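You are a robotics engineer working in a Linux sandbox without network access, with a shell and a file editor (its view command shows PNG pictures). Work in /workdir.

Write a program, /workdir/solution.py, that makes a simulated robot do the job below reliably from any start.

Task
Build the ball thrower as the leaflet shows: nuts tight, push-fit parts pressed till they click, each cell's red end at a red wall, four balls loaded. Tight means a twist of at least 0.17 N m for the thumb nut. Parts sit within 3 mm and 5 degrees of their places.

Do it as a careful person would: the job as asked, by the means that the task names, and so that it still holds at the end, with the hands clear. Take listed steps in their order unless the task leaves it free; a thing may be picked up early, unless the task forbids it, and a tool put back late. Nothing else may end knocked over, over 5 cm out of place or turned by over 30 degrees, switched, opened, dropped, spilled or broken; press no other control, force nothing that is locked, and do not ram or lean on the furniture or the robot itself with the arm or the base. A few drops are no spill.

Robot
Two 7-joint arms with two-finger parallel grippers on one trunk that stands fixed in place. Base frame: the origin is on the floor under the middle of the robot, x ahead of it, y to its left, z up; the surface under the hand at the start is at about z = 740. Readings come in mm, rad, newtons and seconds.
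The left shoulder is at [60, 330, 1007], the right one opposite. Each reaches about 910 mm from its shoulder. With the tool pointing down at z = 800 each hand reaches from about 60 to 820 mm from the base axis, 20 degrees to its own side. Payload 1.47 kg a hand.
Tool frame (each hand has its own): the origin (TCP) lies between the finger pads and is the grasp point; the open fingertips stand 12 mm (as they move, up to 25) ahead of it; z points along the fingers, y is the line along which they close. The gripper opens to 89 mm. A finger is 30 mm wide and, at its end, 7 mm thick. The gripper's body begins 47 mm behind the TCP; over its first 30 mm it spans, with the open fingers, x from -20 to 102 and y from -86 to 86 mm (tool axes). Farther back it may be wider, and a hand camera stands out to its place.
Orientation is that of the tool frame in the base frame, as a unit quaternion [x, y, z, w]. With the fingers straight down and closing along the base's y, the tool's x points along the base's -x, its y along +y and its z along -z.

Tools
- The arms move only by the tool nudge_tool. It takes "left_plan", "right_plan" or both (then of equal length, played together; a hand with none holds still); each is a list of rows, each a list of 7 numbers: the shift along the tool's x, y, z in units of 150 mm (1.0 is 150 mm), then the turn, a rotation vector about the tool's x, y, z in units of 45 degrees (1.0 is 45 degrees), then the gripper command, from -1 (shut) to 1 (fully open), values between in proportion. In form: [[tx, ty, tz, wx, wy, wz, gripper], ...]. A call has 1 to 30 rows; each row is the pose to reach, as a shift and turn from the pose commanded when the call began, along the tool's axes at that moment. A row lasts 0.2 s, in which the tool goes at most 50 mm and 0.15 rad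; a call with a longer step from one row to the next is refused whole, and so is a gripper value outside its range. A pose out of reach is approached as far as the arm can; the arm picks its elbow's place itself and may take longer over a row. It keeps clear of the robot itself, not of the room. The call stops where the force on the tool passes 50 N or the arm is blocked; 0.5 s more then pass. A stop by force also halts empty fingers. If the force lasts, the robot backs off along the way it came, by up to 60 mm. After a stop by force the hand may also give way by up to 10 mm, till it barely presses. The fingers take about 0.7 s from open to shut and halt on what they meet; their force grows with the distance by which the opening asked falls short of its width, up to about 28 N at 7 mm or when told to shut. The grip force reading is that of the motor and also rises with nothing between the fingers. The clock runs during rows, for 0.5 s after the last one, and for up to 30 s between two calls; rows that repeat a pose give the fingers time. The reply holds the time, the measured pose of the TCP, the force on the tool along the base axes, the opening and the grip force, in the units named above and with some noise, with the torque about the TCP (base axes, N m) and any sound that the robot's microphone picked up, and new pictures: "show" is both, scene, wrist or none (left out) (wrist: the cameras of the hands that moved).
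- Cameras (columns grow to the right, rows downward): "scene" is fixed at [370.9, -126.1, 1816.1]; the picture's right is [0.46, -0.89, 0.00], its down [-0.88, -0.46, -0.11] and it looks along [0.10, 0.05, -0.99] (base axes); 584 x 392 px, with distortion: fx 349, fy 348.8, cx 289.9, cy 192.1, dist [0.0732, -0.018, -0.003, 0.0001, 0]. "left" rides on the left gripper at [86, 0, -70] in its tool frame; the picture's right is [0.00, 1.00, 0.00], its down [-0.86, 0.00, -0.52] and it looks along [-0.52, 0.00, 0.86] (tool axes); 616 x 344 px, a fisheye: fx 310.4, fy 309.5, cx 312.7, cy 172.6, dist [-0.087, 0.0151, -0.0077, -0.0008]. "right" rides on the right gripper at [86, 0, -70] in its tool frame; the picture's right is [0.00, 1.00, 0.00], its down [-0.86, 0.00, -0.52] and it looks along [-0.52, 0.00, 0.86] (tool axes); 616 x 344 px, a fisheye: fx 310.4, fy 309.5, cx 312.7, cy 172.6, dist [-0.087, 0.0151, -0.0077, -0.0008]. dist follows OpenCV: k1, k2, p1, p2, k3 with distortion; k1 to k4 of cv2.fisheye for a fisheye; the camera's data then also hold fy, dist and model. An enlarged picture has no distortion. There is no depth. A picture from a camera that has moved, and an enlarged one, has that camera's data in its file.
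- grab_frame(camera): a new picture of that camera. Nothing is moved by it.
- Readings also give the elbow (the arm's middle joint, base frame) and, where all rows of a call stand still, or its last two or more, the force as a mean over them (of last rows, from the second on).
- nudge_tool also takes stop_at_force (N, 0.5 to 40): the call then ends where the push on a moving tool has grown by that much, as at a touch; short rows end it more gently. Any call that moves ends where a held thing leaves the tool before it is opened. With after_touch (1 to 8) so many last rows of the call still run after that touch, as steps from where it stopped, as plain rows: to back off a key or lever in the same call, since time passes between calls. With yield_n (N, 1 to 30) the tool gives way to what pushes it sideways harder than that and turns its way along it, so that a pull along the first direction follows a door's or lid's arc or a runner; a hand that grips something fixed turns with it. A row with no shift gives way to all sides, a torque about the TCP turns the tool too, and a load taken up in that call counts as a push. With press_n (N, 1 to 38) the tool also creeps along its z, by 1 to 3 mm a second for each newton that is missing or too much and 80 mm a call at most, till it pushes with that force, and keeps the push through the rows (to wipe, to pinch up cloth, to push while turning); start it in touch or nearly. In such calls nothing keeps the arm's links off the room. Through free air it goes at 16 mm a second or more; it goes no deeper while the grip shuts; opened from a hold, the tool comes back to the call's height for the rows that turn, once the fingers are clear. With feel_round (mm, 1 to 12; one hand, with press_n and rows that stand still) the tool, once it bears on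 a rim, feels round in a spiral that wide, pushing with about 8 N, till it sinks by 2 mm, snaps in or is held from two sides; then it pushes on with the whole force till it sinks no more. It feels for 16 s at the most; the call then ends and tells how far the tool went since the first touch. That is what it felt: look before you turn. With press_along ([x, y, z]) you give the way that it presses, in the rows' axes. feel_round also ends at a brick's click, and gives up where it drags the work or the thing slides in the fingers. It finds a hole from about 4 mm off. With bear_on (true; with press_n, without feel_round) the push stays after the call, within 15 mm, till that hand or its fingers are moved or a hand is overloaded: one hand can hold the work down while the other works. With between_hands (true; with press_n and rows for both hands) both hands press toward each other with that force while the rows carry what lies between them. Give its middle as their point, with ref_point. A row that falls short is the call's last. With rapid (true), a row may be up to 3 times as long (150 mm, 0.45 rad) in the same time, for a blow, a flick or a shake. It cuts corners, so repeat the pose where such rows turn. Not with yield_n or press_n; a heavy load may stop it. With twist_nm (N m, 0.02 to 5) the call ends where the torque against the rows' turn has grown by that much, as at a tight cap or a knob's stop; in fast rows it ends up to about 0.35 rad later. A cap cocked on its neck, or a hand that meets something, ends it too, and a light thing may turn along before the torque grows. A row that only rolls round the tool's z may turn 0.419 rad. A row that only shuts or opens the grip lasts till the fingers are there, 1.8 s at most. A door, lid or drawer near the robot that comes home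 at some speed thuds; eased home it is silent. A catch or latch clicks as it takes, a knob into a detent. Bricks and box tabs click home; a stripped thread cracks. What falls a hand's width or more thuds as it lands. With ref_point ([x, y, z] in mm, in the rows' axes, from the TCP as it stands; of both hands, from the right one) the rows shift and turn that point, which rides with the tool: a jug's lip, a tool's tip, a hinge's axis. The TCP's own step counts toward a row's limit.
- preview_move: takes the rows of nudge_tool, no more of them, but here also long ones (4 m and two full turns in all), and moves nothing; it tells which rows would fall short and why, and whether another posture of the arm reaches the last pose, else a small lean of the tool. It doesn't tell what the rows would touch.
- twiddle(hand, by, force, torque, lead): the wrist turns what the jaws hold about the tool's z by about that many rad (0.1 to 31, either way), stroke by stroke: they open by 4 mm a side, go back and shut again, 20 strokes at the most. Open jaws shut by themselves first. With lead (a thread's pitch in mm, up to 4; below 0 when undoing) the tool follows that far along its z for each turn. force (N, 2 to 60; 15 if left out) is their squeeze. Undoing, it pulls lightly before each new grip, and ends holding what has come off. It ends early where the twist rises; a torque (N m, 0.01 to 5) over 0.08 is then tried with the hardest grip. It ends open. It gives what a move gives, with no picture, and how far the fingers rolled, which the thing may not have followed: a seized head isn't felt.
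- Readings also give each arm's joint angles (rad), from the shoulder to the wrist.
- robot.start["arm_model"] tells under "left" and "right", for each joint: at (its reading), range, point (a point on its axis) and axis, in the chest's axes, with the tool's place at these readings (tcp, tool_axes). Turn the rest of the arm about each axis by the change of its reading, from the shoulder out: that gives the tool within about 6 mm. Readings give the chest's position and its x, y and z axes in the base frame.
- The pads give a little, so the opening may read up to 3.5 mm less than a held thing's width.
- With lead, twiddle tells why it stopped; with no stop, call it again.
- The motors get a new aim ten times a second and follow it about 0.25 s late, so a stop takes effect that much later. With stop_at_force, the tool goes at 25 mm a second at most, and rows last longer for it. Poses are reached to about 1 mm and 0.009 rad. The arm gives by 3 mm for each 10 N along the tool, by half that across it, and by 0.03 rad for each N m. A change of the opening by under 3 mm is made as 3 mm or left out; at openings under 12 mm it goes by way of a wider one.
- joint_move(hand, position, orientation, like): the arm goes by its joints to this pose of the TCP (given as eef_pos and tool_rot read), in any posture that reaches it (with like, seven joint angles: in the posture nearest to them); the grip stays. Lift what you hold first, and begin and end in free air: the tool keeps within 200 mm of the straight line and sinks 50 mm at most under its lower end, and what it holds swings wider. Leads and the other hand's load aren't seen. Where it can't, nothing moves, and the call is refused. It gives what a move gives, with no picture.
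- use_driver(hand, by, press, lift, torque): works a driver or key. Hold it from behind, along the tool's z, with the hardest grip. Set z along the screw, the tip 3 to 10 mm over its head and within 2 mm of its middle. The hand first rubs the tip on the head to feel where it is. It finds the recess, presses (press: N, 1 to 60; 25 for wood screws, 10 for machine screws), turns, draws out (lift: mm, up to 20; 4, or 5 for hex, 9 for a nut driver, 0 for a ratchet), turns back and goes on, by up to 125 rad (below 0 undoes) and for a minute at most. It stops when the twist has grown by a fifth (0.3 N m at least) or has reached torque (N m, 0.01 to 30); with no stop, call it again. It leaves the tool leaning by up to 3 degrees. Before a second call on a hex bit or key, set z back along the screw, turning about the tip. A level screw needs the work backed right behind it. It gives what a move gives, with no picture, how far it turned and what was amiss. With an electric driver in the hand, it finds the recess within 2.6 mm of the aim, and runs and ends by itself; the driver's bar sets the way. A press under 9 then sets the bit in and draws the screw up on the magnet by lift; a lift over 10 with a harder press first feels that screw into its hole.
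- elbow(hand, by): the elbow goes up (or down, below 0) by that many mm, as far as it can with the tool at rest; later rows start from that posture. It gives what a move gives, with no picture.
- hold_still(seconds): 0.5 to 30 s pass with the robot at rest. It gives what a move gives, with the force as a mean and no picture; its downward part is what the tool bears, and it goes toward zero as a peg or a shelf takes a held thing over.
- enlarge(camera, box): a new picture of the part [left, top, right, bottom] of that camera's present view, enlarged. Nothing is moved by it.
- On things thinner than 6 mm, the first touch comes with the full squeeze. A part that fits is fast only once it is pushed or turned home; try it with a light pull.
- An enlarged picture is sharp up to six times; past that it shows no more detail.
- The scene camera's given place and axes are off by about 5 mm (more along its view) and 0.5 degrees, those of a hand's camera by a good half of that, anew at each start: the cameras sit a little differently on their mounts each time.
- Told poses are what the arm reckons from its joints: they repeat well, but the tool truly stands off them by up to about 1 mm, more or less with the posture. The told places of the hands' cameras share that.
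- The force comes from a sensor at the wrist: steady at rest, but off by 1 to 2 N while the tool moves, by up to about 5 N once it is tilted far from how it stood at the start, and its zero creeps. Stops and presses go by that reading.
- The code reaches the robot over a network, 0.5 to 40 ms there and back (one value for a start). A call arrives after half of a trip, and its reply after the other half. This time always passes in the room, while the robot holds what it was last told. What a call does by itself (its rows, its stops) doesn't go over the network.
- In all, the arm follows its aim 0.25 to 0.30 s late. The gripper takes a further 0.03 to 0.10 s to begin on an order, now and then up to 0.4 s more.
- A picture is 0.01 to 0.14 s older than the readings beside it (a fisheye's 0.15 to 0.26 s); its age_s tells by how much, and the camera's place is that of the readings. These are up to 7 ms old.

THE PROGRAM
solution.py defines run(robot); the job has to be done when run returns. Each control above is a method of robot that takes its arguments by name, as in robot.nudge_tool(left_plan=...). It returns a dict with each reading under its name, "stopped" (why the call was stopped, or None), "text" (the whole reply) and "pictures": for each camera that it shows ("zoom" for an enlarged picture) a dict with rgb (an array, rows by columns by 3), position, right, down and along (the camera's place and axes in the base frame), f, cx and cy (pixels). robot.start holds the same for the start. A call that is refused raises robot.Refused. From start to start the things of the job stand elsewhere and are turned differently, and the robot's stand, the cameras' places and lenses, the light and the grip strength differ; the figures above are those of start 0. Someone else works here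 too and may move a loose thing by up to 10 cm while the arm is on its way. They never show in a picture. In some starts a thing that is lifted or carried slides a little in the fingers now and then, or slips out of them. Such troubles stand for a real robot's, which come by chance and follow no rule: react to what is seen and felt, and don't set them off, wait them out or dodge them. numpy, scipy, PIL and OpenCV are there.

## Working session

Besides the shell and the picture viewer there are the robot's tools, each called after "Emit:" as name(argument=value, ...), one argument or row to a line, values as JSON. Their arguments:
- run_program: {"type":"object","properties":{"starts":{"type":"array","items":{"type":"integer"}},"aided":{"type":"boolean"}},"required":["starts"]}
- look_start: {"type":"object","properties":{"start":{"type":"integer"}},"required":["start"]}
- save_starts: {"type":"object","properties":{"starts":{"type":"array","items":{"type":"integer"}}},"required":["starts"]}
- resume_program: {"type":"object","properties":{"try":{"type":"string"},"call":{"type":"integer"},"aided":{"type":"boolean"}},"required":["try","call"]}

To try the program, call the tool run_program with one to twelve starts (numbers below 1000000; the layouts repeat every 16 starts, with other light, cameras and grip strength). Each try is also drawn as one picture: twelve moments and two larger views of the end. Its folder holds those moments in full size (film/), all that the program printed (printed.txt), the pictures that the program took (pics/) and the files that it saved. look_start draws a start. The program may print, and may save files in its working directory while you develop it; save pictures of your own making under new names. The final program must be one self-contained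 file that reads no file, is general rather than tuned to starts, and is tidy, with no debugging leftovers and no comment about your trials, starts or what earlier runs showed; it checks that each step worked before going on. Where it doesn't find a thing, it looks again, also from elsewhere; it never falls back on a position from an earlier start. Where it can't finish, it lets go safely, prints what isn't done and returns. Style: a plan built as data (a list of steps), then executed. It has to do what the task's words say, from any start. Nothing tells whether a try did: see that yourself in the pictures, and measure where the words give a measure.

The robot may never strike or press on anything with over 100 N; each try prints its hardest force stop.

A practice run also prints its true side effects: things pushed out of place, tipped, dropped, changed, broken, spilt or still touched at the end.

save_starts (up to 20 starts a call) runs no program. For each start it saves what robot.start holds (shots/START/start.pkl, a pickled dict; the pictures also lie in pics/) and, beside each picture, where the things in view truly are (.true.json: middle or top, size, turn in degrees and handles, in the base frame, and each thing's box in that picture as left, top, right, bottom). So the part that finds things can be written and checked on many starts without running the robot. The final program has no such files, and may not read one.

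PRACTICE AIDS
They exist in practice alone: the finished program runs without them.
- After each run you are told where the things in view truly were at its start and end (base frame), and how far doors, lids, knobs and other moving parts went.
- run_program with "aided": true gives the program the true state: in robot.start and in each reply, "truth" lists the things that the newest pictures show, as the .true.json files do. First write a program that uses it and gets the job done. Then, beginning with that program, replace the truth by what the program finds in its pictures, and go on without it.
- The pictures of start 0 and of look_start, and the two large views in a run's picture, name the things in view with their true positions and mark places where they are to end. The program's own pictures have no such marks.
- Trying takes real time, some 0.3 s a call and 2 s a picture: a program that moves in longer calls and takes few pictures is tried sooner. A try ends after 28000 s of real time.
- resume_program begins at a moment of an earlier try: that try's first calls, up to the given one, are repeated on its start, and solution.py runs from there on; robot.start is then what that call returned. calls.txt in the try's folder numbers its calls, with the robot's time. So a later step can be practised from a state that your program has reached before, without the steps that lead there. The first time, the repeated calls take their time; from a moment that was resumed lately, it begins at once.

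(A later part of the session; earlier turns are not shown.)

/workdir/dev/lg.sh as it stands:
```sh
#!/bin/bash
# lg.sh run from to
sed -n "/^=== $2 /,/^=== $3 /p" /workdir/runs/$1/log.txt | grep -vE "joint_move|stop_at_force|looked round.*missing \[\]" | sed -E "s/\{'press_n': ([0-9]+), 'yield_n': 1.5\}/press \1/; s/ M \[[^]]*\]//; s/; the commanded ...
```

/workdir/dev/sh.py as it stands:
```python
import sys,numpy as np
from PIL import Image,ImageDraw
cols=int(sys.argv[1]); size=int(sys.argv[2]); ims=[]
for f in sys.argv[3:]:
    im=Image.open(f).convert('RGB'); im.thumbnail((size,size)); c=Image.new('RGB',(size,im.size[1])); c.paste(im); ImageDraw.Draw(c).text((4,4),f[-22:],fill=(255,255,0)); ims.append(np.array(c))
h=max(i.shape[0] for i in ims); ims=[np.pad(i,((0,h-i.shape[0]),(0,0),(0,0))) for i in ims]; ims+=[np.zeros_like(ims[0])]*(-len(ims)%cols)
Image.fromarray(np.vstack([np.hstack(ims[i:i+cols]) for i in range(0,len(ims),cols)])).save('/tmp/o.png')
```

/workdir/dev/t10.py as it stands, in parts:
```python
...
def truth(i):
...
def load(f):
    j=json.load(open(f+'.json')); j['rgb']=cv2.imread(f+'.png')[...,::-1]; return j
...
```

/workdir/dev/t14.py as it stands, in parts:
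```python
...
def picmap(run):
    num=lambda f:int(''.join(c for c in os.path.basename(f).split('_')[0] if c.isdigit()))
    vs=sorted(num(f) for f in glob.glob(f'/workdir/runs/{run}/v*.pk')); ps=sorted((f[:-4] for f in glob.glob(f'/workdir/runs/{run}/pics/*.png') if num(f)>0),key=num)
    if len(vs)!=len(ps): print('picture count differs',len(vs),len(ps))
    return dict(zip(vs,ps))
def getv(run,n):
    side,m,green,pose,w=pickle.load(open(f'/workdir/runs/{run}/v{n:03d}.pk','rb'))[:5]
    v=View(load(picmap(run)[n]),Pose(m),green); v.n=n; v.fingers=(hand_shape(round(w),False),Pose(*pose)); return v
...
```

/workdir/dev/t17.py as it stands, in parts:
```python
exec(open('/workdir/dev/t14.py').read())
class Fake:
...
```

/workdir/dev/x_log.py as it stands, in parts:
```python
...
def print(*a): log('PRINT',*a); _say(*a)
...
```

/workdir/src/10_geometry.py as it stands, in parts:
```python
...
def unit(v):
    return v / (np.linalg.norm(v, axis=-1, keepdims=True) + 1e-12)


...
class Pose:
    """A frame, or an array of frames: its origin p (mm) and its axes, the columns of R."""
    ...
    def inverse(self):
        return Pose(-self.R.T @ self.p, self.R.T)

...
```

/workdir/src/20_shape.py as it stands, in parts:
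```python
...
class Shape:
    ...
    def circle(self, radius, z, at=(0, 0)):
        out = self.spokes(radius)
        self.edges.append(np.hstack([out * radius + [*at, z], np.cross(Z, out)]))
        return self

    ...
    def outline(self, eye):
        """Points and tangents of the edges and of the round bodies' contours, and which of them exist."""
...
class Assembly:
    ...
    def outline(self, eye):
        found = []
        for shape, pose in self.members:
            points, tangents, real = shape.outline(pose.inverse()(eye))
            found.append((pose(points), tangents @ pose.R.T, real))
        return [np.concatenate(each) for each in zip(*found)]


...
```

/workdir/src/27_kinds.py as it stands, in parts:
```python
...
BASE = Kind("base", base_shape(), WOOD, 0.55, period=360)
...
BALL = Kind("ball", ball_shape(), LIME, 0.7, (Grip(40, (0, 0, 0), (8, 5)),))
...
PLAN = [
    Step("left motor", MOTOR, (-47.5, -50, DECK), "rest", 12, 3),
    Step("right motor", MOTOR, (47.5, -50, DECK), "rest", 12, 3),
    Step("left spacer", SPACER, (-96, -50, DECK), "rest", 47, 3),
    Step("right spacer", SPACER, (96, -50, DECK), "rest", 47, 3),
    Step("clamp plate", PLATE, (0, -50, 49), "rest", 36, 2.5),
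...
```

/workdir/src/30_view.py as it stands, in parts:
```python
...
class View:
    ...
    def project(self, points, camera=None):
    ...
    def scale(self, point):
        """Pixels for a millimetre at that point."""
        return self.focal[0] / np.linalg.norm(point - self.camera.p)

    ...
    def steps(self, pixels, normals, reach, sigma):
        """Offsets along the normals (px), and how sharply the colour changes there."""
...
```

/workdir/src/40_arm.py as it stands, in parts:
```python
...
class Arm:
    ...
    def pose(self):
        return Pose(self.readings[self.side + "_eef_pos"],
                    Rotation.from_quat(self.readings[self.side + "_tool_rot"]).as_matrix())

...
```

View /tmp/o.png

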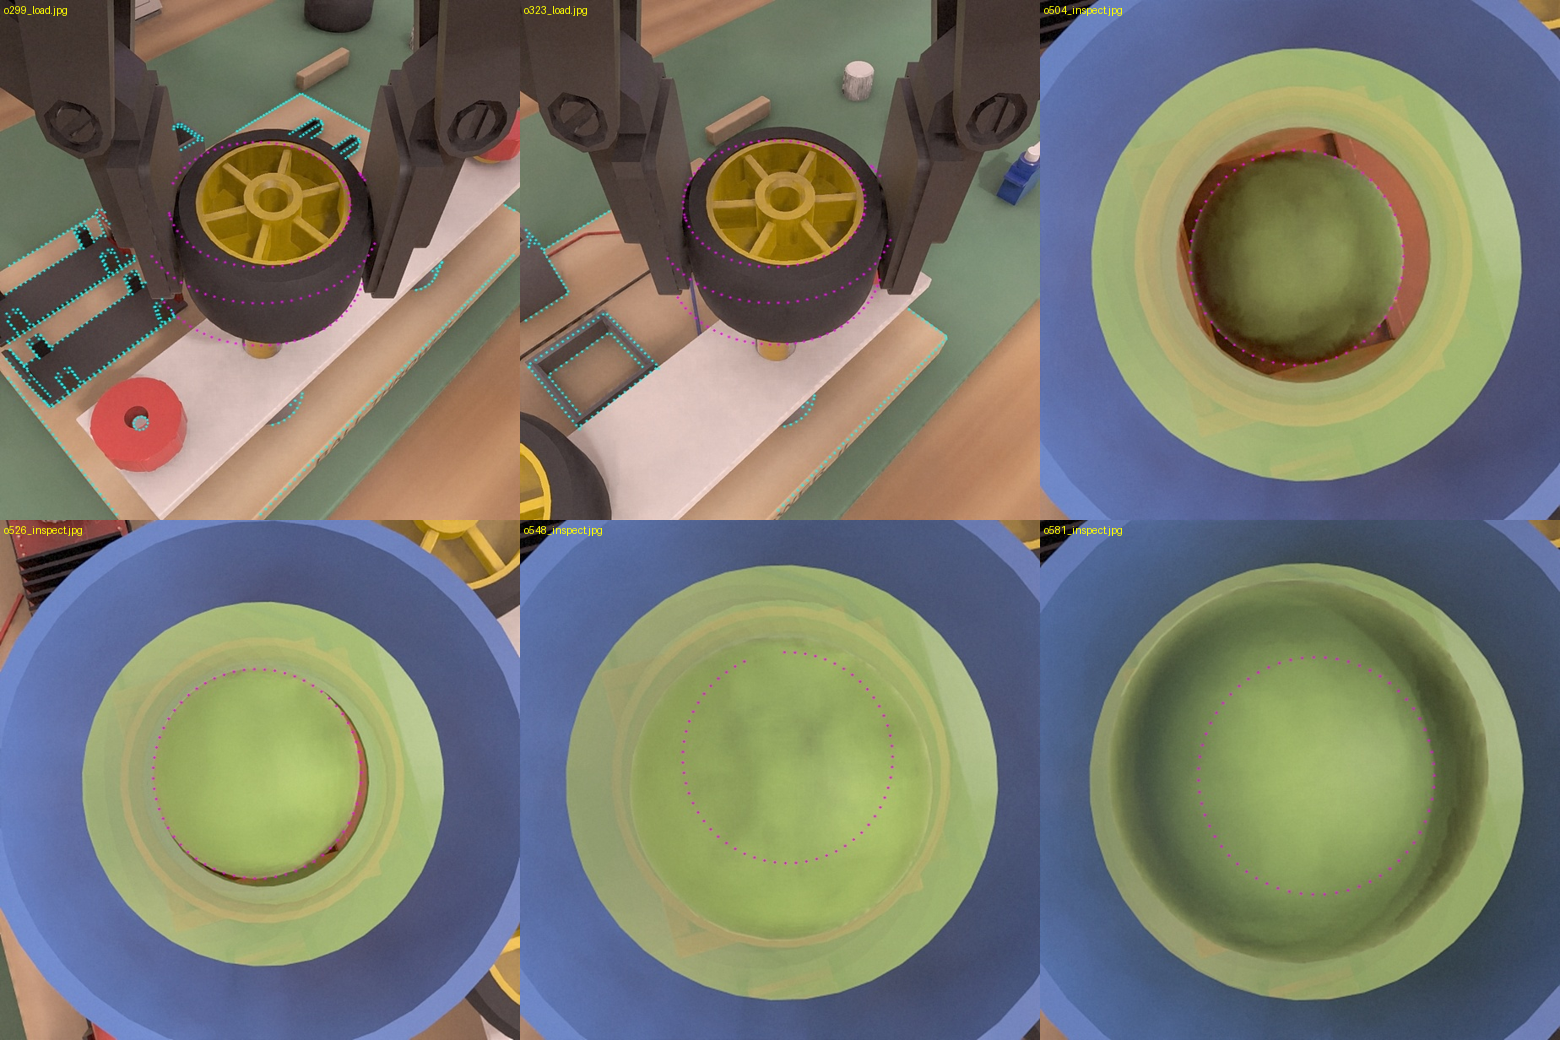

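```bash
cd /workdir && cat > dev/t18.py <<'EOF'
exec(open('/workdir/dev/t14.py').read())
run='021_start0'; S=pickle.load(open(f'runs/{run}/state16.pk','rb')); B=Pose(*S['things'][0][1])
ims=[]
for n in map(int,sys.argv[1:]):
    v=getv(run,n); c=v.project(B(np.array([0,6,150.]))); r=95*v.scale(B(np.array([0,6,150.])))
    M=np.array([[1,0,r-c[0]],[0,1,r-c[1]]])*(400/(2*r)); im=cv2.warpAffine((255*(v.rgb/255.)**0.7).astype(np.uint8),M,(400,400),flags=cv2.INTER_CUBIC)
    for z in (77,117,157,197):
        q=M@np.r_[v.project(B(np.array([0,6,z*1.]))),1]; cv2.circle(im,tuple(q.astype(int)),2,(255,0,255),-1)
    im=im[::-1,::-1,::-1].copy(); cv2.putText(im,str(n),(5,20),0,.6,(0,255,255)); ims.append(im)
cv2.imwrite('/tmp/o.png',np.vstack([np.hstack(ims[i:i+4]) for i in range(0,len(ims),4)]))
EOF
sed -n '/^=== 16/,$p' runs/021_start0/log.txt | grep -E "load moved|looked round" | head -24 | cut -c1-70 | tr '\n' ';'; python3 dev/t18.py 495 517 539 570 508 530 552 585 2>&1 | tail -1
```

```text
  #490 [783.8] looked round left eye [-248.92   44.07  151.48] missing;  #495 load moved [0. 0. 0. 0. 0. 0.] sup [] w 32.7;  #506 [813.4] looked round right eye [-16.31   1.1  248.87] missing [;  #508 [817.5] looked round right eye [ -48.28 -164.05  264.6 ] missin;  #512 [826.1] looked round left eye [-180.     45.17  150.78] missing;  #517 load moved [0. 0. 0. 0. 0. 0.] sup [] w 32.4;  #528 [855.3] looked round right eye [-15.68   0.8  248.  ] missing [;  #530 [859.5] looked round right eye [ -48.01 -164.64  263.53] missin;  #534 [868.6] looked round left eye [-252.05  112.96  150.11] missing;  #539 load moved [0. 0. 0. 0. 0. 0.] sup [] w 33.2;  #550 [899.3] looked round right eye [-15.69   0.8  249.13] missing [;  #553 [903.6] looked round right eye [ -48.34 -164.95  263.86] missin;  #555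 [907.8] looked round right eye [-16.3   -0.21 248.33] missing [;  #558 [912.2] looked round right eye [ -49.33 -163.94  264.05] missin;  #560 [916.4] looked round right eye [-15.51  -0.61 248.23] missing [;  #563 [920.8] looked round right eye [ -47.45 -164.76  264.06] missin;  #567 [929.7] looked round left eye [-180.71  115.45  149.24] missing;  #572 load moved [0. 0. 0. 0. 0. 0.] sup [] w 33.2;  #583 [958.7] looked round right eye [-16.04  -0.47 248.13] missing [;  #586 [963.1] looked round right eye [ -49.01 -164.41  263.45] missin;  #588 [967.2] looked round right eye [-15.75  -0.08 248.84] missing [;  #591 [971.6] looked round right eye [ -48.22 -165.02  263.76] missin;  #593 [975.8] looked round right eye [-15.74   0.22 248.53] missing [;  #596 [980.1] looked round right eye [ -47.72 -164.62  264.36] missin;FileNotFoundError: [Errno 2] No such file or directory: '/workdir/runs/021_start0/v570.pk'
```

```bash
cd /workdir && python3 dev/t18.py 495 517 539 572 508 530 553 586 2>&1 | tail -1
```

```text
(no output)
```

View /tmp/o.png

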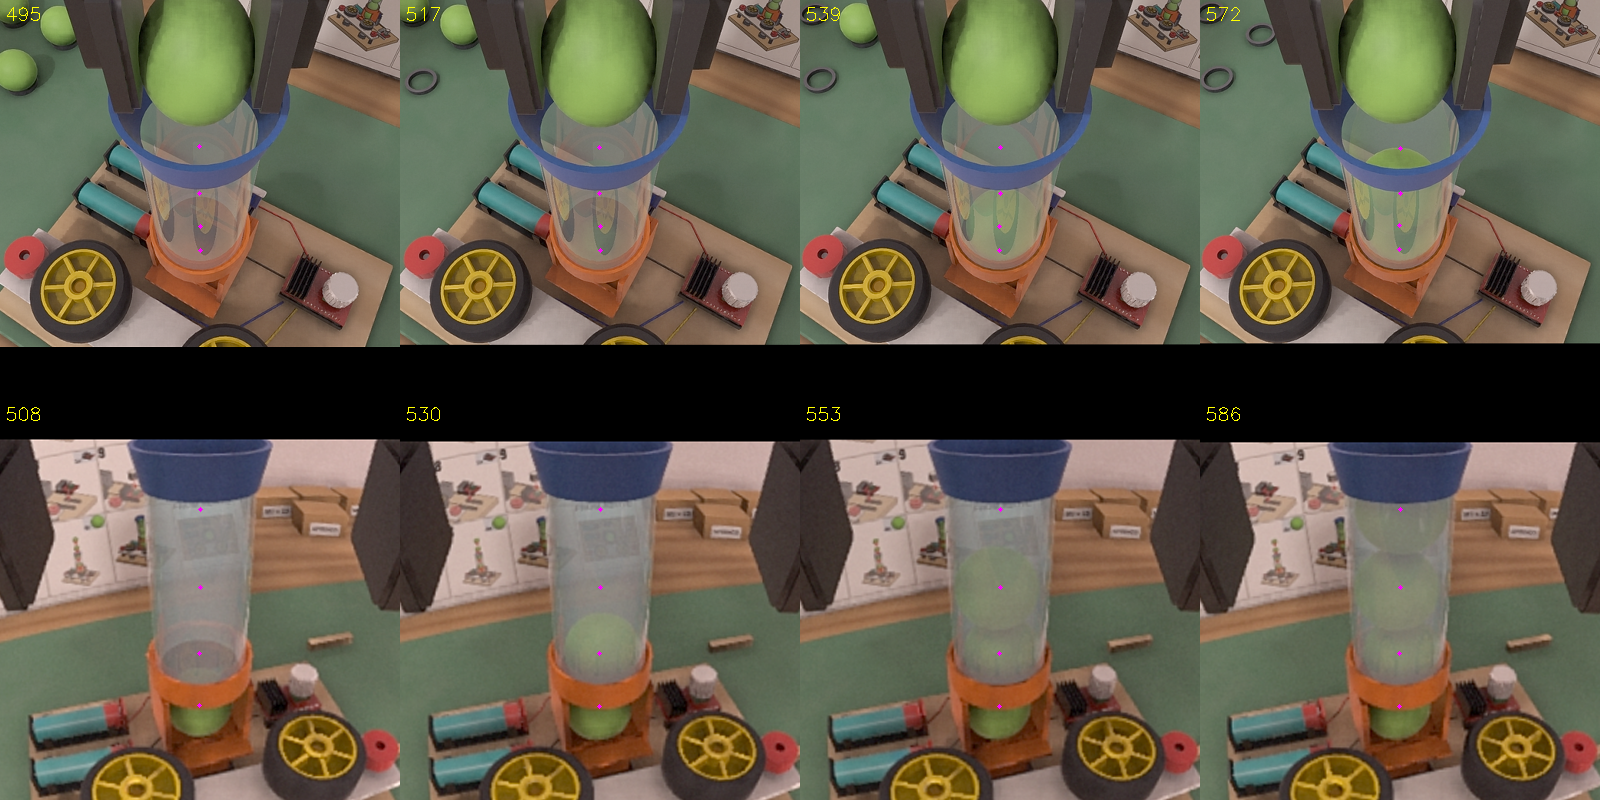

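```bash
cd /workdir && cat > dev/t19.py <<'EOF'
exec(open('/workdir/dev/t14.py').read())
run='021_start0'; S=pickle.load(open(f'runs/{run}/state16.pk','rb')); B=Pose(*S['things'][0][1])
def contrast(view,pose):
    pts,tan,_=BALL.shape.outline(pose.inverse()(view.camera.p)); px=view.project(pose(pts)); nr=unit(px-px.mean(0))
    return np.median(view.steps(px,nr,1.5*view.scale(pose.p),2.0)[1].max(1))
for n in map(int,sys.argv[1:]):
    v=getv(run,n); out=[]
    for z in (77,117,157,197):
        out.append(max(contrast(v,B*Pose((dx,6+dy,z))) for dx in(-2,0,2) for dy in(-2,0,2)))
    c=B(np.array([[0,6,77.]])); px=v.project(c)[0].astype(int)
    print(n,np.array(out)*100,'tone',v.tones[px[1]-20:px[1]+20,px[0]-20:px[0]+20].mean((0,1))-v.mat,v.rgb.shape)
EOF
python3 dev/t19.py 501 504 523 526 545 548 578 581 2>&1 | tail -9; sed -n '/^=== 16/,$p' runs/021_start0/log.txt | grep -v identify | grep -E -B4 -A1 "out of reach|refused" | cut -c1-200 | head -24
```

```text
Traceback (most recent call last):
  File "/workdir/dev/t19.py", line 7, in <module>
    v=getv(run,n); out=[]
  File "<string>", line 10, in getv
FileNotFoundError: [Errno 2] No such file or directory: '/workdir/runs/021_start0/v501.pk'
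  #737 [1239.3] looked round right eye [528.06 -93.68 262.26] missing ['ball'] cpu 0.0 level 747.7
  #739 [1242.8] looked round right eye [ 251.76 -202.05  278.73] missing ['ball'] cpu 0.0 level 747.7
     #741 [1246.2] joint_move {'hand': 'right'} p [ 360.6 -329.6 1007. ] F [ 0.5  1.3 -1.3] M [-0.21  0.09  0.01] w 88.3 | 
  #743 [1249.0] looked round left eye [-136.12 -308.52  283.76] missing ['ball'] cpu 0.1 level 747.7
     #744 [1250.9]  {} p [197.  263.8 936.9] F [-0.1  0.1  0.5] M [0.04 0.03 0.02] w 88.3 | left hand out of reach, approached as far as the arm can: row 6 (row 6: the arm would meet the robot's body;
PRINT first ball: the left hand did not arrive (out of reach)
     #746 [1254.1] joint_move {'hand': 'left'} p [ 359.6  300.2 1006.4] F [-0.1  0.1  0.7] M [-0.01  0.01  0.02] w 88.3 | 
--
     #819 [1386.8] joint_move {'hand': 'right'} p [ 359.7 -329.2 1007.5] F [ 0.4  1.  -1.2] M [-0.17  0.05  0.01] w 88.3 | 
  #821 [1389.6] looked round right eye [ 194.71 -303.86  277.83] missing ['ball'] cpu 0.1 level 747.7
     #823 [1392.8] joint_move {'hand': 'right'} p [ 360.4 -330.1 1006.5] F [ 0.6  1.1 -1.4] M [-0.19  0.09  0.  ] w 88.3 | 
  #825 [1395.8] looked round left eye [-175.98 -389.26  270.54] missing ['ball'] cpu 0.1 level 747.7
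     #826 [1397.5]  {} p [188.  241.9 941.5] F [-0.2  0.4  0.2] M [-0.02  0.01  0.04] w 88.3 | left hand out of reach, approached as far as the arm can: row 5 (row 5: the arm would meet the robot's bo
PRINT first ball: the left hand did not arrive (out of reach)
     #828 [1400.8] joint_move {'hand': 'left'} p [ 359.9  300.  1006.7] F [-0.3  0.4  0.7] M [-0.05 -0.02  0.03] w 88.3 | 
--
     #900 [1537.8] joint_move {'hand': 'right'} p [ 359.7 -329.3 1006.8] F [-0.1  1.1 -1.7] M [-0.18 -0.02 -0.01] w 88.3 | 
  #902 [1540.5] looked round right eye [ 198.28 -331.62  277.64] missing ['ball'] cpu 0.1 level 747.7
     #904 [1543.8] joint_move {'hand': 'right'} p [ 360.3 -329.8 1006.9] F [-0.2  0.9 -1.7] M [-0.15 -0.03  0.  ] w 88.3 | 
  #906 [1547.0] looked round left eye [-175.85 -413.35  270.34] missing ['ball'] cpu 0.1 level 747.7
     #907 [1548.5]  {} p [166.6 218.1 942.2] F [ 0.1 -0.1  0.8] M [0.04 0.05 0.02] w 88.3 | left hand out of reach, approached as far as the arm can: row 4 (row 4: the arm would meet the robot's body;
PRINT first ball: the left hand did not arrive (out of reach)
     #909 [1552.0] joint_move {'hand': 'left'} p [ 359.8  300.4 1006.7] F [-0.1  0.2  0.6] M [-0.01  0.01  0.03] w 88.3 | 
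--
```

```bash
cd /workdir && dev/lg.sh 021_start13 4 6 | grep -vE "press 1 |twist_nm|inspect fitted" | head -44;  dev/lg.sh 021_start13 9 11 | grep -vE "press 1 | base \[" | head -70
```

```text
=== 4 clamp plate after call 111 t=208.2 real 440
 plan right cost 5.3 lean 0 direct True from [176.83 51.9 12.5 ] up [0. 0.01 1. ] cpu 0.0
 #116 located clamp plate [175.7 49.04 13.44] flat False sup 0.35
 [222.9] picked w 41.9 in hand vs plan [ 1.13 -0.32 0.2 -0.3 -0.02 -0.36] sup 0.66
 #121 base [-3.68 2.91 -1.38 0.13 0.26 0.06] sup 0.43 level 748.4
 #121 load moved [ 0.47 0.64 0.33 -0.12 -0.05 0.13] sup [0.62, 0.64] w 41.9
 touch at [-0.57 0.08 35.82 0.08 0.3 0.16]
 #124 [232.4] press 7 F [-0.9 -0.1 6.8] w 41.9 | 
 pressed to [-0.79 0.26 35.52 -0.34 0.07 0.25]
 #125 [249.2] {'press_n': 10, 'feel_round': 2} F [ 0.1 -1.4 9.1] w 41.9 | : [-0.7, 1.1, 0.2]
 pressed to [-1.64 -0.32 35.42 -0.27 -0.01 0.89]
 pressed to [-1.3 -3. 36.32 0.06 -0.03 0.25]
 inserted False clicked False off [-1.3 -3. 36.32 0.06 -0.03 0.25]
 #129 base [ 0.14 -0.42 -2.36 -0.15 0. -0.01] sup 0.45 level 748.4
 #129 load moved [-0.35 0.15 -0.08 0.08 -0.03 0.14] sup [0.62] w 41.9
 touch at [-1.04 1.14 36.54 -0.32 0.05 0.55]
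 #132 [260.2] press 7 F [ 0. -0.5 6.9] w 41.9 | 
 pressed to [-0.49 0.68 36.24 -0.47 0.22 0.55]
 #133 [277.0] {'press_n': 10, 'feel_round': 3.5} F [-0.6 -0.4 8.5] w 41.9 | : [1.0, 0.1, -0.9]
 pressed to [-0.69 1.77 35.34 -0.35 -0.6 0.3 ]
 pressed to [ 0.43 1.57 37.34 -0.29 0.69 -0.84]
 inserted False clicked False off [ 0.43 1.57 37.34 -0.29 0.69 -0.84]
 #137 base [-0.15 -0.11 -1.56 -0.04 0.25 0.04] sup 0.46 level 748.2
 #137 load moved [-0.36 -0.03 -0.2 0.13 -0.05 -0.04] sup [0.61] w 41.9
 touch at [-0.39 0.64 35.86 0.18 -0.01 0.14]
 #140 [288.0] press 7 F [-0.1 -0.6 6.9] w 41.9 | 
 pressed to [-0.78 0.4 35.76 -0.22 0.09 0.14]
 #141 [304.8] {'press_n': 10, 'feel_round': 5} F [1. 0.1 8. ] w 41.9 | : [-4.4, 0.2, -1.0]
 pressed to [-0.48 -3.99 34.76 -0.33 1.23 0.3 ]
 pressed to [ 0.79 -5.78 36.66 0.08 -0.41 0.55]
 inserted False clicked False off [ 0.79 -5.78 36.66 0.08 -0.41 0.55]
PRINT clamp plate: it would not go in
 #145 load moved [-7.28 -0.94 -0.27 0.37 -0.02 0.04] sup [0.67, 0.77] w 41.9
 plan right cost 5.3 lean 0 direct True from [180.37 49.85 13.95] up [ 0. -0.02 -1. ] cpu 0.0
 #151 located clamp plate [180.78 50.03 13.73] flat False sup 0.35
 [325.1] picked w 41.9 in hand vs plan [ 0.14 -0.42 0.35 -0.26 0.06 -0.03] sup 0.79
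 #156 base [ 0. 0.38 -1.18 -0.16 0.14 -0.04] sup 0.47 level 748.0
 #156 load moved [ 0.07 0.49 -0.03 0.03 0.12 -0.08] sup [0.71] w 41.9
 pressed to [ 0.35 -0.4 0.28 0.27 0.17 -0.05]
 inserted True clicked False off [ 0.35 -0.4 0.28 0.27 0.17 -0.05]
 #162 base [-0.12 -0.52 -0.84 -0.41 0.22 0.09] sup 0.44 level 747.8
=== 5 left thumb nut after call 162 t=339.1 real 657
 plan left cost 3.6 lean 0 direct True from [-335.72 -61.49 1.38] up [ 0. -0. 1.] cpu 0.2
 #167 located thumb nut [-336.68 -61.3 0.6 ] flat True sup 0.67
=== 9 front cell after call 370 t=688.1 real 1211
 plan right cost 13.0 lean 30 direct False from [341.56 -43.57 7.09] up [-1. 0. -0.] cpu 6.4
 #373 located cell [341.84 -44.23 8.73] flat True sup 0.63
 [702.2] picked w 18.4 in hand vs plan [ 0.37 0.59 0.19 -0.77 0.12 -0.27] sup 0.43
 #377 [703.4] {} F [0.2 1.1 0.8] w 0.0 |  4 (right hand): the held thing left the tool
PRINT front cell: the right hand did not arrive ( 4 (right hand): the held thing left the tool
 #380 identify cell at [339.18 -49.68 10.55] up [ 1. -0. 0.09] sup 0.69 match 0.96 flat False sure True cpu 0.7
 plan left cost 11.7 lean 20 direct True from [339.18 -49.68 10.55] up [ 1. -0. 0.09] cpu 7.0
 #385 located cell [341.84 -52.61 12.44] flat False sup 0.42
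 [728.4] picked w 18.4 in hand vs plan [-1.71 -0.12 -0.97 0.04 -1.73 -0.25] sup 0.54
 #390 load moved [-0.07 1.03 -0.08 0.03 -0.05 -0.16] sup [0.59, 0.57] w 18.4
 touch at [-7.09 -0.03 15.76 0.01 8.85 -0.2 ]
 touch at [-0.8 0.26 4.56 -0.11 0.03 0.23]
 #396 [745.4] press 22 F [-3. 0.3 19.3] w 17.9 | heard: snap
 pressed to [-1.18 0.03 -2.14 0.37 0.01 0.32]
 pressed to [-1.44 -1.7 -2.14 0.16 -0.06 0.11]
 inserted True clicked True off [-1.44 -1.7 -2.14 0.16 -0.06 0.11]
 #400 [749.8] inspect fitted [ 0.16 0.04 0.4 -0.55 1.02 -0. ] sup 0.76 (1.09) match 0.87 view 1.00
=== 10 back cell after call 400 t=749.8 real 1333
 plan right cost 13.5 lean 30 direct False from [337.93 11.82 8.47] up [-1. -0. -0.01] cpu 1.5
 #405 located cell [339.09 11.1 8.57] flat True sup 0.66
PRINT back cell: the fingers did not close on the cell
 plan right cost 13.5 lean 30 direct False from [339.09 11.1 8.57] up [-1. -0. -0.] cpu 1.6
 #411 located cell [339.15 11.16 8.76] flat True sup 0.70
PRINT back cell: the fingers did not close on the cell
 plan right cost 13.4 lean 30 direct False from [339.15 11.16 8.76] up [-1. -0. -0.] cpu 1.6
 #417 located cell [339.18 11.15 8.74] flat True sup 0.68
 [783.5] picked w 18.4 in hand vs plan [-0.25 0.73 0.2 -1. 0.03 -0.05] sup 0.58
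 #422 load moved [-0.68 -0.43 1.23 -0.1 -0.34 0.17] sup [0.5, 0.56] w 18.4
 plan left cost 4.4 lean 0 direct True from [-212.88 -5.98 7.36] up [-1. 0. 0.] cpu 0.0
 #431 located cell [-211.24 -7.52 9.44] flat True sup 0.75
 [811.7] picked w 18.4 in hand vs plan [-0.45 0.03 0.07 -0.47 0.36 -0.09] sup 0.48
 #436 load moved [-0.03 0.44 -0.1 0.01 -0.06 -0.51] sup [0.54] w 18.4
 touch at [-4.79 -0.44 16.12 -0. 8.89 0. ]
 touch at [-0.14 0.49 6.92 -0.15 0.14 -0.07]
 #442 [826.2] press 22 F [-3.8 1.9 19.9] w 18.4 | heard: snap
 pressed to [-0.11 -0.01 0.32 0.9 0.02 -0.08]
 pressed to [-0.69 -1.66 0.32 0.17 -0.03 -0.16]
 inserted True clicked True off [-0.69 -1.66 0.32 0.17 -0.03 -0.16]
 #446 [830.6] inspect fitted [ 0.43 0. 0.37 -0.22 0.45 0. ] sup 0.83 (1.18) match 0.90 view 0.93
=== 11 control board after call 446 t=830.6 real 1463
```

```bash
cd /workdir && grep -E "^ *#(40[5-9]|41[0-2]) " runs/021_start13/log.txt | cut -c1-170; sed -n '1,/^=== 0/p' runs/021_start13/log.txt | grep " base" | cut -c1-150; sed -n '/^=== 0/,/^=== 4/p' runs/021_start13/log.txt | grep -E " base|inspect|touch at"| cut -c1-120; dev/lg.sh 021_start13 13 15 | grep -vE "press 1 " | head -30; cd runs/021_start13; n=$(sed -n '/^=== 14/,$p' log.txt | grep -B3 "not where it was" | head -3); echo "$n" | cut -c1-200; grep -c . log.txt; ls | grep -E "^v5[0-4]" | tr '\n' ' '; ls ../021_start0 | grep -E "^v5[0-8]" | tr '\n' ' '
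```

```text
  #405 located cell [339.09  11.1    8.57] flat True sup 0.66
     #406 [763.4]  {'stop_at_force': 6} p [ 628.1 -317.9  777.3] F [-0.3  0.5  1.4] M [-0.14 -0.04 -0.02] w 32.0 | 
  #410 [770.5] looked round right eye [318.54  12.63 169.17] missing [] cpu 0.0 level 747.6
  #411 located cell [339.15  11.16   8.76] flat True sup 0.70
     #412 [772.9]  {'stop_at_force': 6} p [ 628.9 -317.3  778.8] F [0.1 0.6 0.9] M [-0.09  0.01  0.  ] w 32.8 | 
   #7 identify base at [652.12  31.04 749.09] up [0. 0. 1.] sup 0.50 match 0.82 flat True sure True cpu 0.9
  #40 base [-3.06  0.96 -2.43  0.15  0.19 -0.07] sup 0.52 level 747.9
  #44 base [ 2.99 -2.12  0.53 -0.2  -0.24  0.06] sup 0.46 level 748.4
  #52 base [-0.82  0.88  0.21  0.05 -0.02  0.02] sup 0.41 level 748.5
      touch at [ 0.1   0.02 12.39 -0.19 -0.07  0.  ]
  #60 base [-0.26  0.25 -0.96 -0.01  0.01 -0.02] sup 0.40 level 748.4
  #60 [84.0] inspect fitted [ 0.97 -1.25  1.09 -0.13  0.07 -0.  ] sup 0.58 (1.12) match 0.68 view 0.88
  #68 base [0.02 0.71 0.94 0.26 0.02 0.15] sup 0.38 level 748.5
      touch at [ 0.07 -0.59 11.68 -0.02  0.01  0.  ]
  #76 base [-3.09 -1.11 -0.13  0.05 -0.17 -0.99] sup 0.40 level 748.4
  #76 [123.5] inspect fitted [-0.24 -0.48  0.37  0.02 -0.05 -0.  ] sup 0.58 (1.11) match 0.75 view 0.89
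  #84 base [-0.61  0.88 -1.61  0.    0.02 -0.  ] sup 0.57 level 748.4
      touch at [ 0.23  0.05 47.37  0.12  0.11  0.1 ]
  #92 base [-4.46 -1.91 -0.4  -0.36 -0.16  0.39] sup 0.54 level 748.4
  #92 [162.7] inspect fitted [-1.4  -0.51 -0.03 -0.22 -1.47 -0.  ] sup 0.80 (1.21) match 0.85 view 0.92
  #103 base [ 1.33 -0.9   0.65 -0.22 -0.01 -0.19] sup 0.45 level 748.4
      touch at [ 0.08 -0.24 44.65  0.31  0.03 -0.  ]
  #111 base [-1.06 -1.08  2.06  0.59 -0.35 -0.63] sup 0.66 level 748.4
  #111 [208.2] inspect fitted [-1.7  -0.04 -2.25  0.39  0.32 -0.  ] sup 0.67 (1.02) match 0.72 view 0.91
=== 13 servo after call 489 t=899.9 real 1595
 plan left cost 7.5 lean 20 direct True from [256.26 -41.24 1.36] up [-0. -0. 1.] cpu 0.1
 #494 located servo [260.26 -43.26 2.3 ] flat False sup 0.53
 [914.4] picked w 12.0 in hand vs plan [-0.5 -0.93 -1.78 -0.74 0.52 0.27] sup 0.55
 #499 base [ 2.84 -1.74 1.3 -0.05 -0.31 0.04] sup 0.34 level 747.6
 #499 load moved [ 0.38 -0.17 -0.08 0.46 0. -0. ] sup [0.54] w 12.0
 touch at [ 0.04 -0.49 8.26 -0.09 -0.03 -0.1 ]
 #502 [923.5] press 7 F [-2.3 0.8 7.1] w 12.0 | 
 pressed to [-0.05 -0.59 2.36 0.25 0.1 -0.12]
 #503 [925.4] press 22 F [-2.8 -0.2 20.3] w 12.0 | heard: snap
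 pressed to [-0.34 -0.82 1.16 0.75 0.25 -0.11]
 pressed to [-0.21 -1.11 1.26 0.55 0.1 0.02]
 inserted True clicked True off [-0.21 -1.11 1.26 0.55 0.1 0.02]
 #507 base [-0.3 -0.71 0.78 -0.02 -0.26 -0.53] sup 0.41 level 747.7
 #507 [930.4] inspect fitted [ 0.77 -0.02 3.22 0.18 -0.58 0.15] sup 0.65 (1.19) match 0.94 view 1.00
=== 14 feeder after call 507 t=930.4 real 1652
 plan left cost 7.1 lean 10 direct True from [-164.9 93.83 1.51] up [0. 0. 1.] cpu 0.0
 #510 located feeder [-164.84 93.88 1.98] flat False sup 0.38
 [938.0] picked w 54.1 in hand vs plan [-0.34 -0.66 0.01 -0.11 0.12 0.08] sup 0.57
PRINT feeder: the base is not where it was
 #517 load moved [ 0.07 -0.22 0.13 -0.06 0.01 0.15] sup [0.54] w 54.1
 #522 [954.2] looked round left eye [ 61.43 -48.71 239.4 ] missing ['base'] cpu 0.4 level 747.7
 #524 [957.4] looked round left eye [-63.23 -3.7 314.41] missing ['base'] cpu 0.4 level 747.7
 #526 [960.6] looked round left eye [ 27.53 73.92 300.88] missing ['base'] cpu 0.4 level 747.7
 #528 [963.8] looked round left eye [-147.77 21.53 286.11] missing ['base'] cpu 0.0 level 747.7
 #532 [972.2] looked round right eye [170.92 15.17 287.94] missing ['base'] cpu 0.0 level 747.7
 #536 [980.8] looked round left eye [106.72 -69.05 252.36] missing ['base'] cpu 0.4 level 747.7
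 #538 [985.4] looked round left eye [-291.16 41.18 294.89] missing ['base'] cpu 0.2 level 747.7
 #542 [993.8] looked round right eye [308.52 63.64 301.06] missing ['base'] cpu 0.2 level 747.7
 #544 [996.8] looked round right eye [360.45 -16.06 234.09] missing ['base'] cpu 0.0 level 747.7
  #510 located feeder [-164.84   93.88    1.98] flat False sup 0.38
     #511 [936.6]  {'stop_at_force': 6} p [747.9 202.2 851.9] F [-0.6  0.4  1.2] M [-0.05 -0.1   0.01] w 67.5 | 
  [938.0] picked w 54.1 in hand vs plan [-0.34 -0.66  0.01 -0.11  0.12  0.08] sup 0.57
973
v507.pk v509.pk v510.pk v513.pk v515.pk v517.pk v522.pk v524.pk v526.pk v528.pk v532.pk v536.pk v538.pk v542.pk v544.pk v546.pk v502.pk v504.pk v506.pk v508.pk v512.pk v513.pk v517.pk v524.pk v526.pk v528.pk v530.pk v534.pk v535.pk v539.pk v546.pk v548.pk v550.pk v551.pk v553.pk v555.pk v556.pk v558.pk v560.pk v561.pk v563.pk v567.pk v568.pk v572.pk v579.pk v581.pk v583.pk v584.pk v586.pk v588.pk v589.pk 
```

```bash
cd /workdir && cat > dev/t20.py <<'EOF'
exec(open('/workdir/dev/t14.py').read())
for run in sys.argv[1:]:
    s=int(run.split('start')[1]); S=pickle.load(open(f'runs/{run}/state00.pk','rb')); tr=truth(s)
    print(run,[(a[0][0],a[1]) for a in S['arms']],np.array(S['levels']))
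    for t,k in zip(S['things'],[BASE]+[p.kind for p in PLAN]):
        if t[1] is None: print(k.name,'lost'); continue
        p=Pose(*t[1])(k.shape.middle); e=min((p-q(k.shape.middle) for kk,q in tr if kk is k),key=np.linalg.norm); print(k.name.split()[-1],e.round(1),end='; ')
    print()
EOF
python3 dev/t20.py 021_start0 021_start13; python3 dev/t19.py 502 504 524 526 546 548 579 581; cd runs/021_start13; cp $(python3 - <<'EOF'
import sys; sys.argv=['x']; exec(open('/workdir/dev/t14.py').read()); print(picmap('021_start13')[515]+'.png')
EOF
) /tmp/p515.png; python3 ../../dev/sh.py 3 560 o121_load.jpg o156_load.jpg /tmp/p515.png o405_locate.jpg o116_locate.jpg o499_load.jpg
```

```text
021_start0 [(array([-0.12,  1.46, -3.57]), True), (array([ 1.65, -0.39,  1.13]), True)] [748.55 748.02 747.41]
base [-0.4 -0.2  0. ]; motor [-0.8 -0.9  0.6]; motor [-0.8 -0.6  0.6]; spacer [-1.2 -0.3  0.5]; spacer [-1.7 -0.2  0.4]; plate [-1.  -0.7  0.2]; nut [-1.1  0.5  0.4]; nut [-0.9  0.4  0.4]; flywheel [-1.2 -0.3  0.3]; flywheel [-0.9 -0.7  0.3]; cell [-0.9 -0.1  0.4]; cell [-0.8 -0.1  0.3]; board [-0.8 -0.7  0.5]; knob [-0.9 -0.5  0.5]; servo [-0.9 -0.3  0.5]; feeder [ 0.3 -0.8  0.3]; tube [ 0.6 -2.   0.4]; ball [-0.8 -1.6  0.3]; ball [-0.6 -1.4  0.3]; ball [-0.  -0.4 -0.8]; ball [ 0.3 -0.6 -1.6]; 
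021_start13 [(array([-0.98,  3.33,  0.41]), True), (array([ 1.11, -1.68, -5.45]), True)] [749.09 746.66 748.4 ]
base [-1.  -1.8  0.4]; motor [-0.5 -2.1  1.2]; motor [-0.5 -2.4  1.1]; spacer [-0.8 -1.9  0.8]; spacer [-2.6  2.4 -4.9]; plate [ 9.  -1.6  2.9]; nut [-0.6 -1.2  1. ]; nut [-1.1 -1.1  1.1]; flywheel [-0.2  2.3  0.8]; flywheel [-0.1  1.4  0.7]; cell [ 0.9  0.9 -2.6]; cell [ 0.9  1.8 -1.1]; board [ 1.   0.6 -2.4]; knob [0.6 1.6 1. ]; servo [1.4 1.8 1. ]; feeder [ 0.4 -2.1  1.2]; tube [ 0.4 -3.5  1.9]; ball [ 0.1 -2.2  0.9]; ball [-0.6 -2.2  0.8]; ball [-0.4 -1.9  0.7]; ball [-0.  -1.9 -0.2]; 
502 [27.81 39.27  8.19  8.4 ] tone [ 0.11 -0.45  0.22] (616, 616, 3)
504 [27.35 38.78  8.05  8.65] tone [ 0.11 -0.45  0.23] (616, 616, 3)
524 [ 4.51 32.29  7.86  8.22] tone [ 0.01 -0.52  0.51] (616, 616, 3)
526 [ 5.04 28.73  8.33  8.74] tone [ 0.01 -0.52  0.56] (616, 616, 3)
546 [ 1.33  2.08  5.88 12.22] tone [-0.   -0.51  0.48] (616, 616, 3)
548 [ 1.28  1.99  6.21 12.31] tone [-0.   -0.51  0.49] (616, 616, 3)
579 [ 2.76  3.64  5.67 21.47] tone [-0.05 -0.25  0.35] (616, 616, 3)
581 [ 2.76  3.77  5.7  23.66] tone [ 0.   -0.48  0.6 ] (616, 616, 3)
```

View /tmp/o.png

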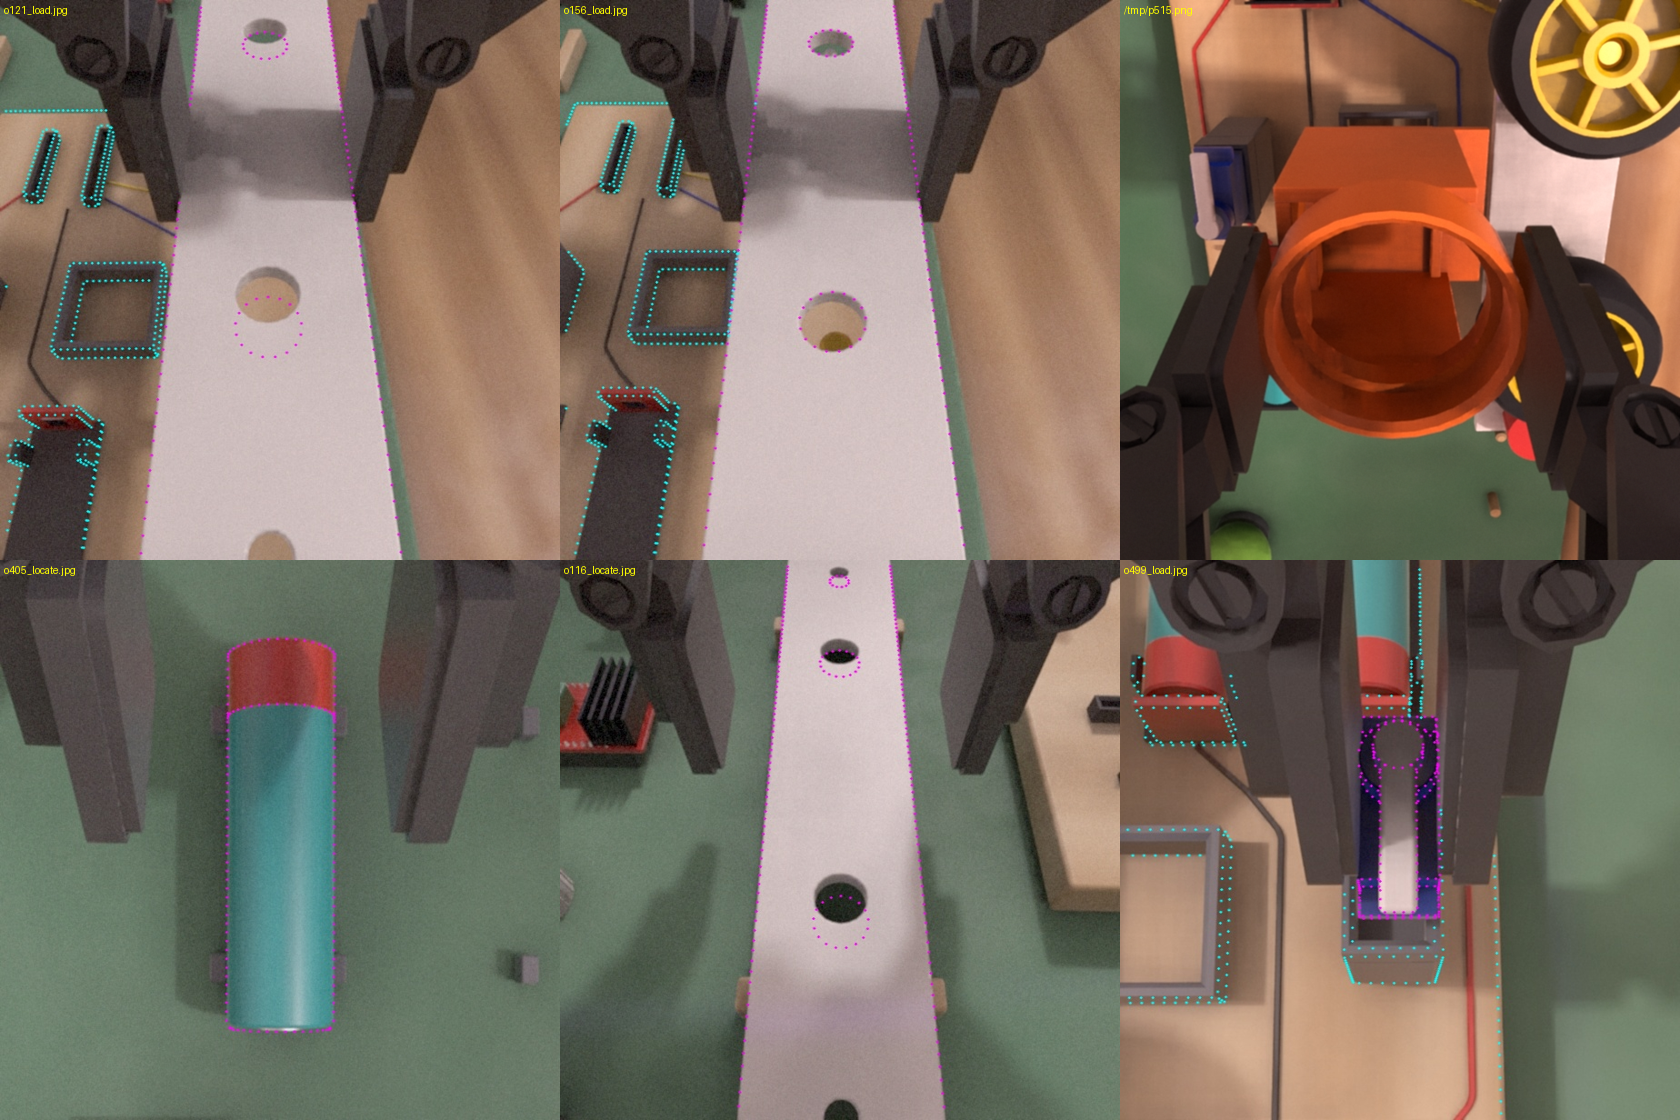

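```bash
cd /workdir && dev/lg.sh 021_start13 0 4 | grep -vE "press 1 |press 7|inserted|located|plan " | cut -c1-125; cd runs/021_start13; python3 ../../dev/sh.py 2 760 o052_load.jpg o068_load.jpg o084_load.jpg o103_load.jpg
```

```text
=== 0 left motor after call 44 t=45.1 real 109
 #52 base [-0.82 0.88 0.21 0.05 -0.02 0.02] sup 0.41 level 748.5
 #52 load moved [ 0.29 0.01 -0.03 -0.1 0. -0. ] sup [0.54] w 24.0
 touch at [ 0.1 0.02 12.39 -0.19 -0.07 0. ]
 pressed to [-0.52 -1.12 6.09 0.14 0.05 0.11]
 #56 [79.6] {'press_n': 10, 'feel_round': 2} F [0.9 0.3 6.3] w 24.0 | : [0.2, -0.2, 0.0]
 pressed to [-0.12 -1.1 0.29 -0.15 -0.18 0.11]
 pressed to [ 0.51 -1.55 0.59 0.47 -0.19 0. ]
 #60 base [-0.26 0.25 -0.96 -0.01 0.01 -0.02] sup 0.40 level 748.4
 #60 [84.0] inspect fitted [ 0.97 -1.25 1.09 -0.13 0.07 -0. ] sup 0.58 (1.12) match 0.68 view 0.88
=== 1 right motor after call 60 t=84.0 real 172
 #68 base [0.02 0.71 0.94 0.26 0.02 0.15] sup 0.38 level 748.5
 #68 load moved [ 0.22 0.18 0.11 0.04 -0.09 -0.05] sup [0.55] w 24.3
 touch at [ 0.07 -0.59 11.68 -0.02 0.01 0. ]
 pressed to [-0.33 -2.12 6.08 0.09 0.05 0. ]
 #72 [119.0] {'press_n': 10, 'feel_round': 2} F [-4. 0.1 8.9] w 24.3 | : [0.3, 4.4, 0.0]
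 pressed to [-4.49 -1.39 -0.42 0.3 0.13 0.11]
 pressed to [-4.74 -2.21 -0.62 0.09 0.05 -0.83]
 #76 base [-3.09 -1.11 -0.13 0.05 -0.17 -0.99] sup 0.40 level 748.4
 #76 [123.5] inspect fitted [-0.24 -0.48 0.37 0.02 -0.05 -0. ] sup 0.58 (1.11) match 0.75 view 0.89
=== 2 left spacer after call 76 t=123.5 real 262
 #84 base [-0.61 0.88 -1.61 0. 0.02 -0. ] sup 0.57 level 748.4
 #84 load moved [ 0.56 0.08 -0.03 0.6 0.04 0.01] sup [0.44] w 14.7
 touch at [ 0.23 0.05 47.37 0.12 0.11 0.1 ]
 pressed to [-0.17 -1.19 38.97 0.12 0.11 -0. ]
 #88 [158.3] {'press_n': 10, 'feel_round': 2} F [-2. -1.9 7.5] w 14.1 | : [-1.8, 4.2, -0.6]
 pressed to [-3.95 -2.81 1.07 0.28 0.07 -0.41]
 pressed to [-3.99 -3.52 1.17 -0.08 0. 0.15]
 #92 base [-4.46 -1.91 -0.4 -0.36 -0.16 0.39] sup 0.54 level 748.4
 #92 [162.7] inspect fitted [-1.4 -0.51 -0.03 -0.22 -1.47 -0. ] sup 0.80 (1.21) match 0.85 view 0.92
=== 3 right spacer after call 92 t=162.7 real 348
 #98 identify spacer at [-216.07 -60.96 -0.01] up [0.01 0. 1. ] sup 0.54 match 0.95 flat True sure True cpu 0.7
 #103 base [ 1.33 -0.9 0.65 -0.22 -0.01 -0.19] sup 0.45 level 748.4
 #103 load moved [ 0.12 -0. -0.04 0.14 0.02 0. ] sup [0.64] w 14.1
 touch at [ 0.08 -0.24 44.65 0.31 0.03 -0. ]
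 pressed to [-0.33 -1.48 36.35 -0.13 0.24 -0. ]
 #107 [203.8] {'press_n': 10, 'feel_round': 2} F [ 1.2 -0.2 6.8] w 14.1 | : [-0.6, 2.9, -0.1]
 pressed to [-3.06 -1.1 -0.75 0.57 0.01 -0. ]
 pressed to [-3.23 -2.72 -0.65 0.17 0.1 0.11]
 #111 base [-1.06 -1.08 2.06 0.59 -0.35 -0.63] sup 0.66 level 748.4
 #111 [208.2] inspect fitted [-1.7 -0.04 -2.25 0.39 0.32 -0. ] sup 0.67 (1.02) match 0.72 view 0.91
=== 4 clamp plate after call 111 t=208.2 real 440
```

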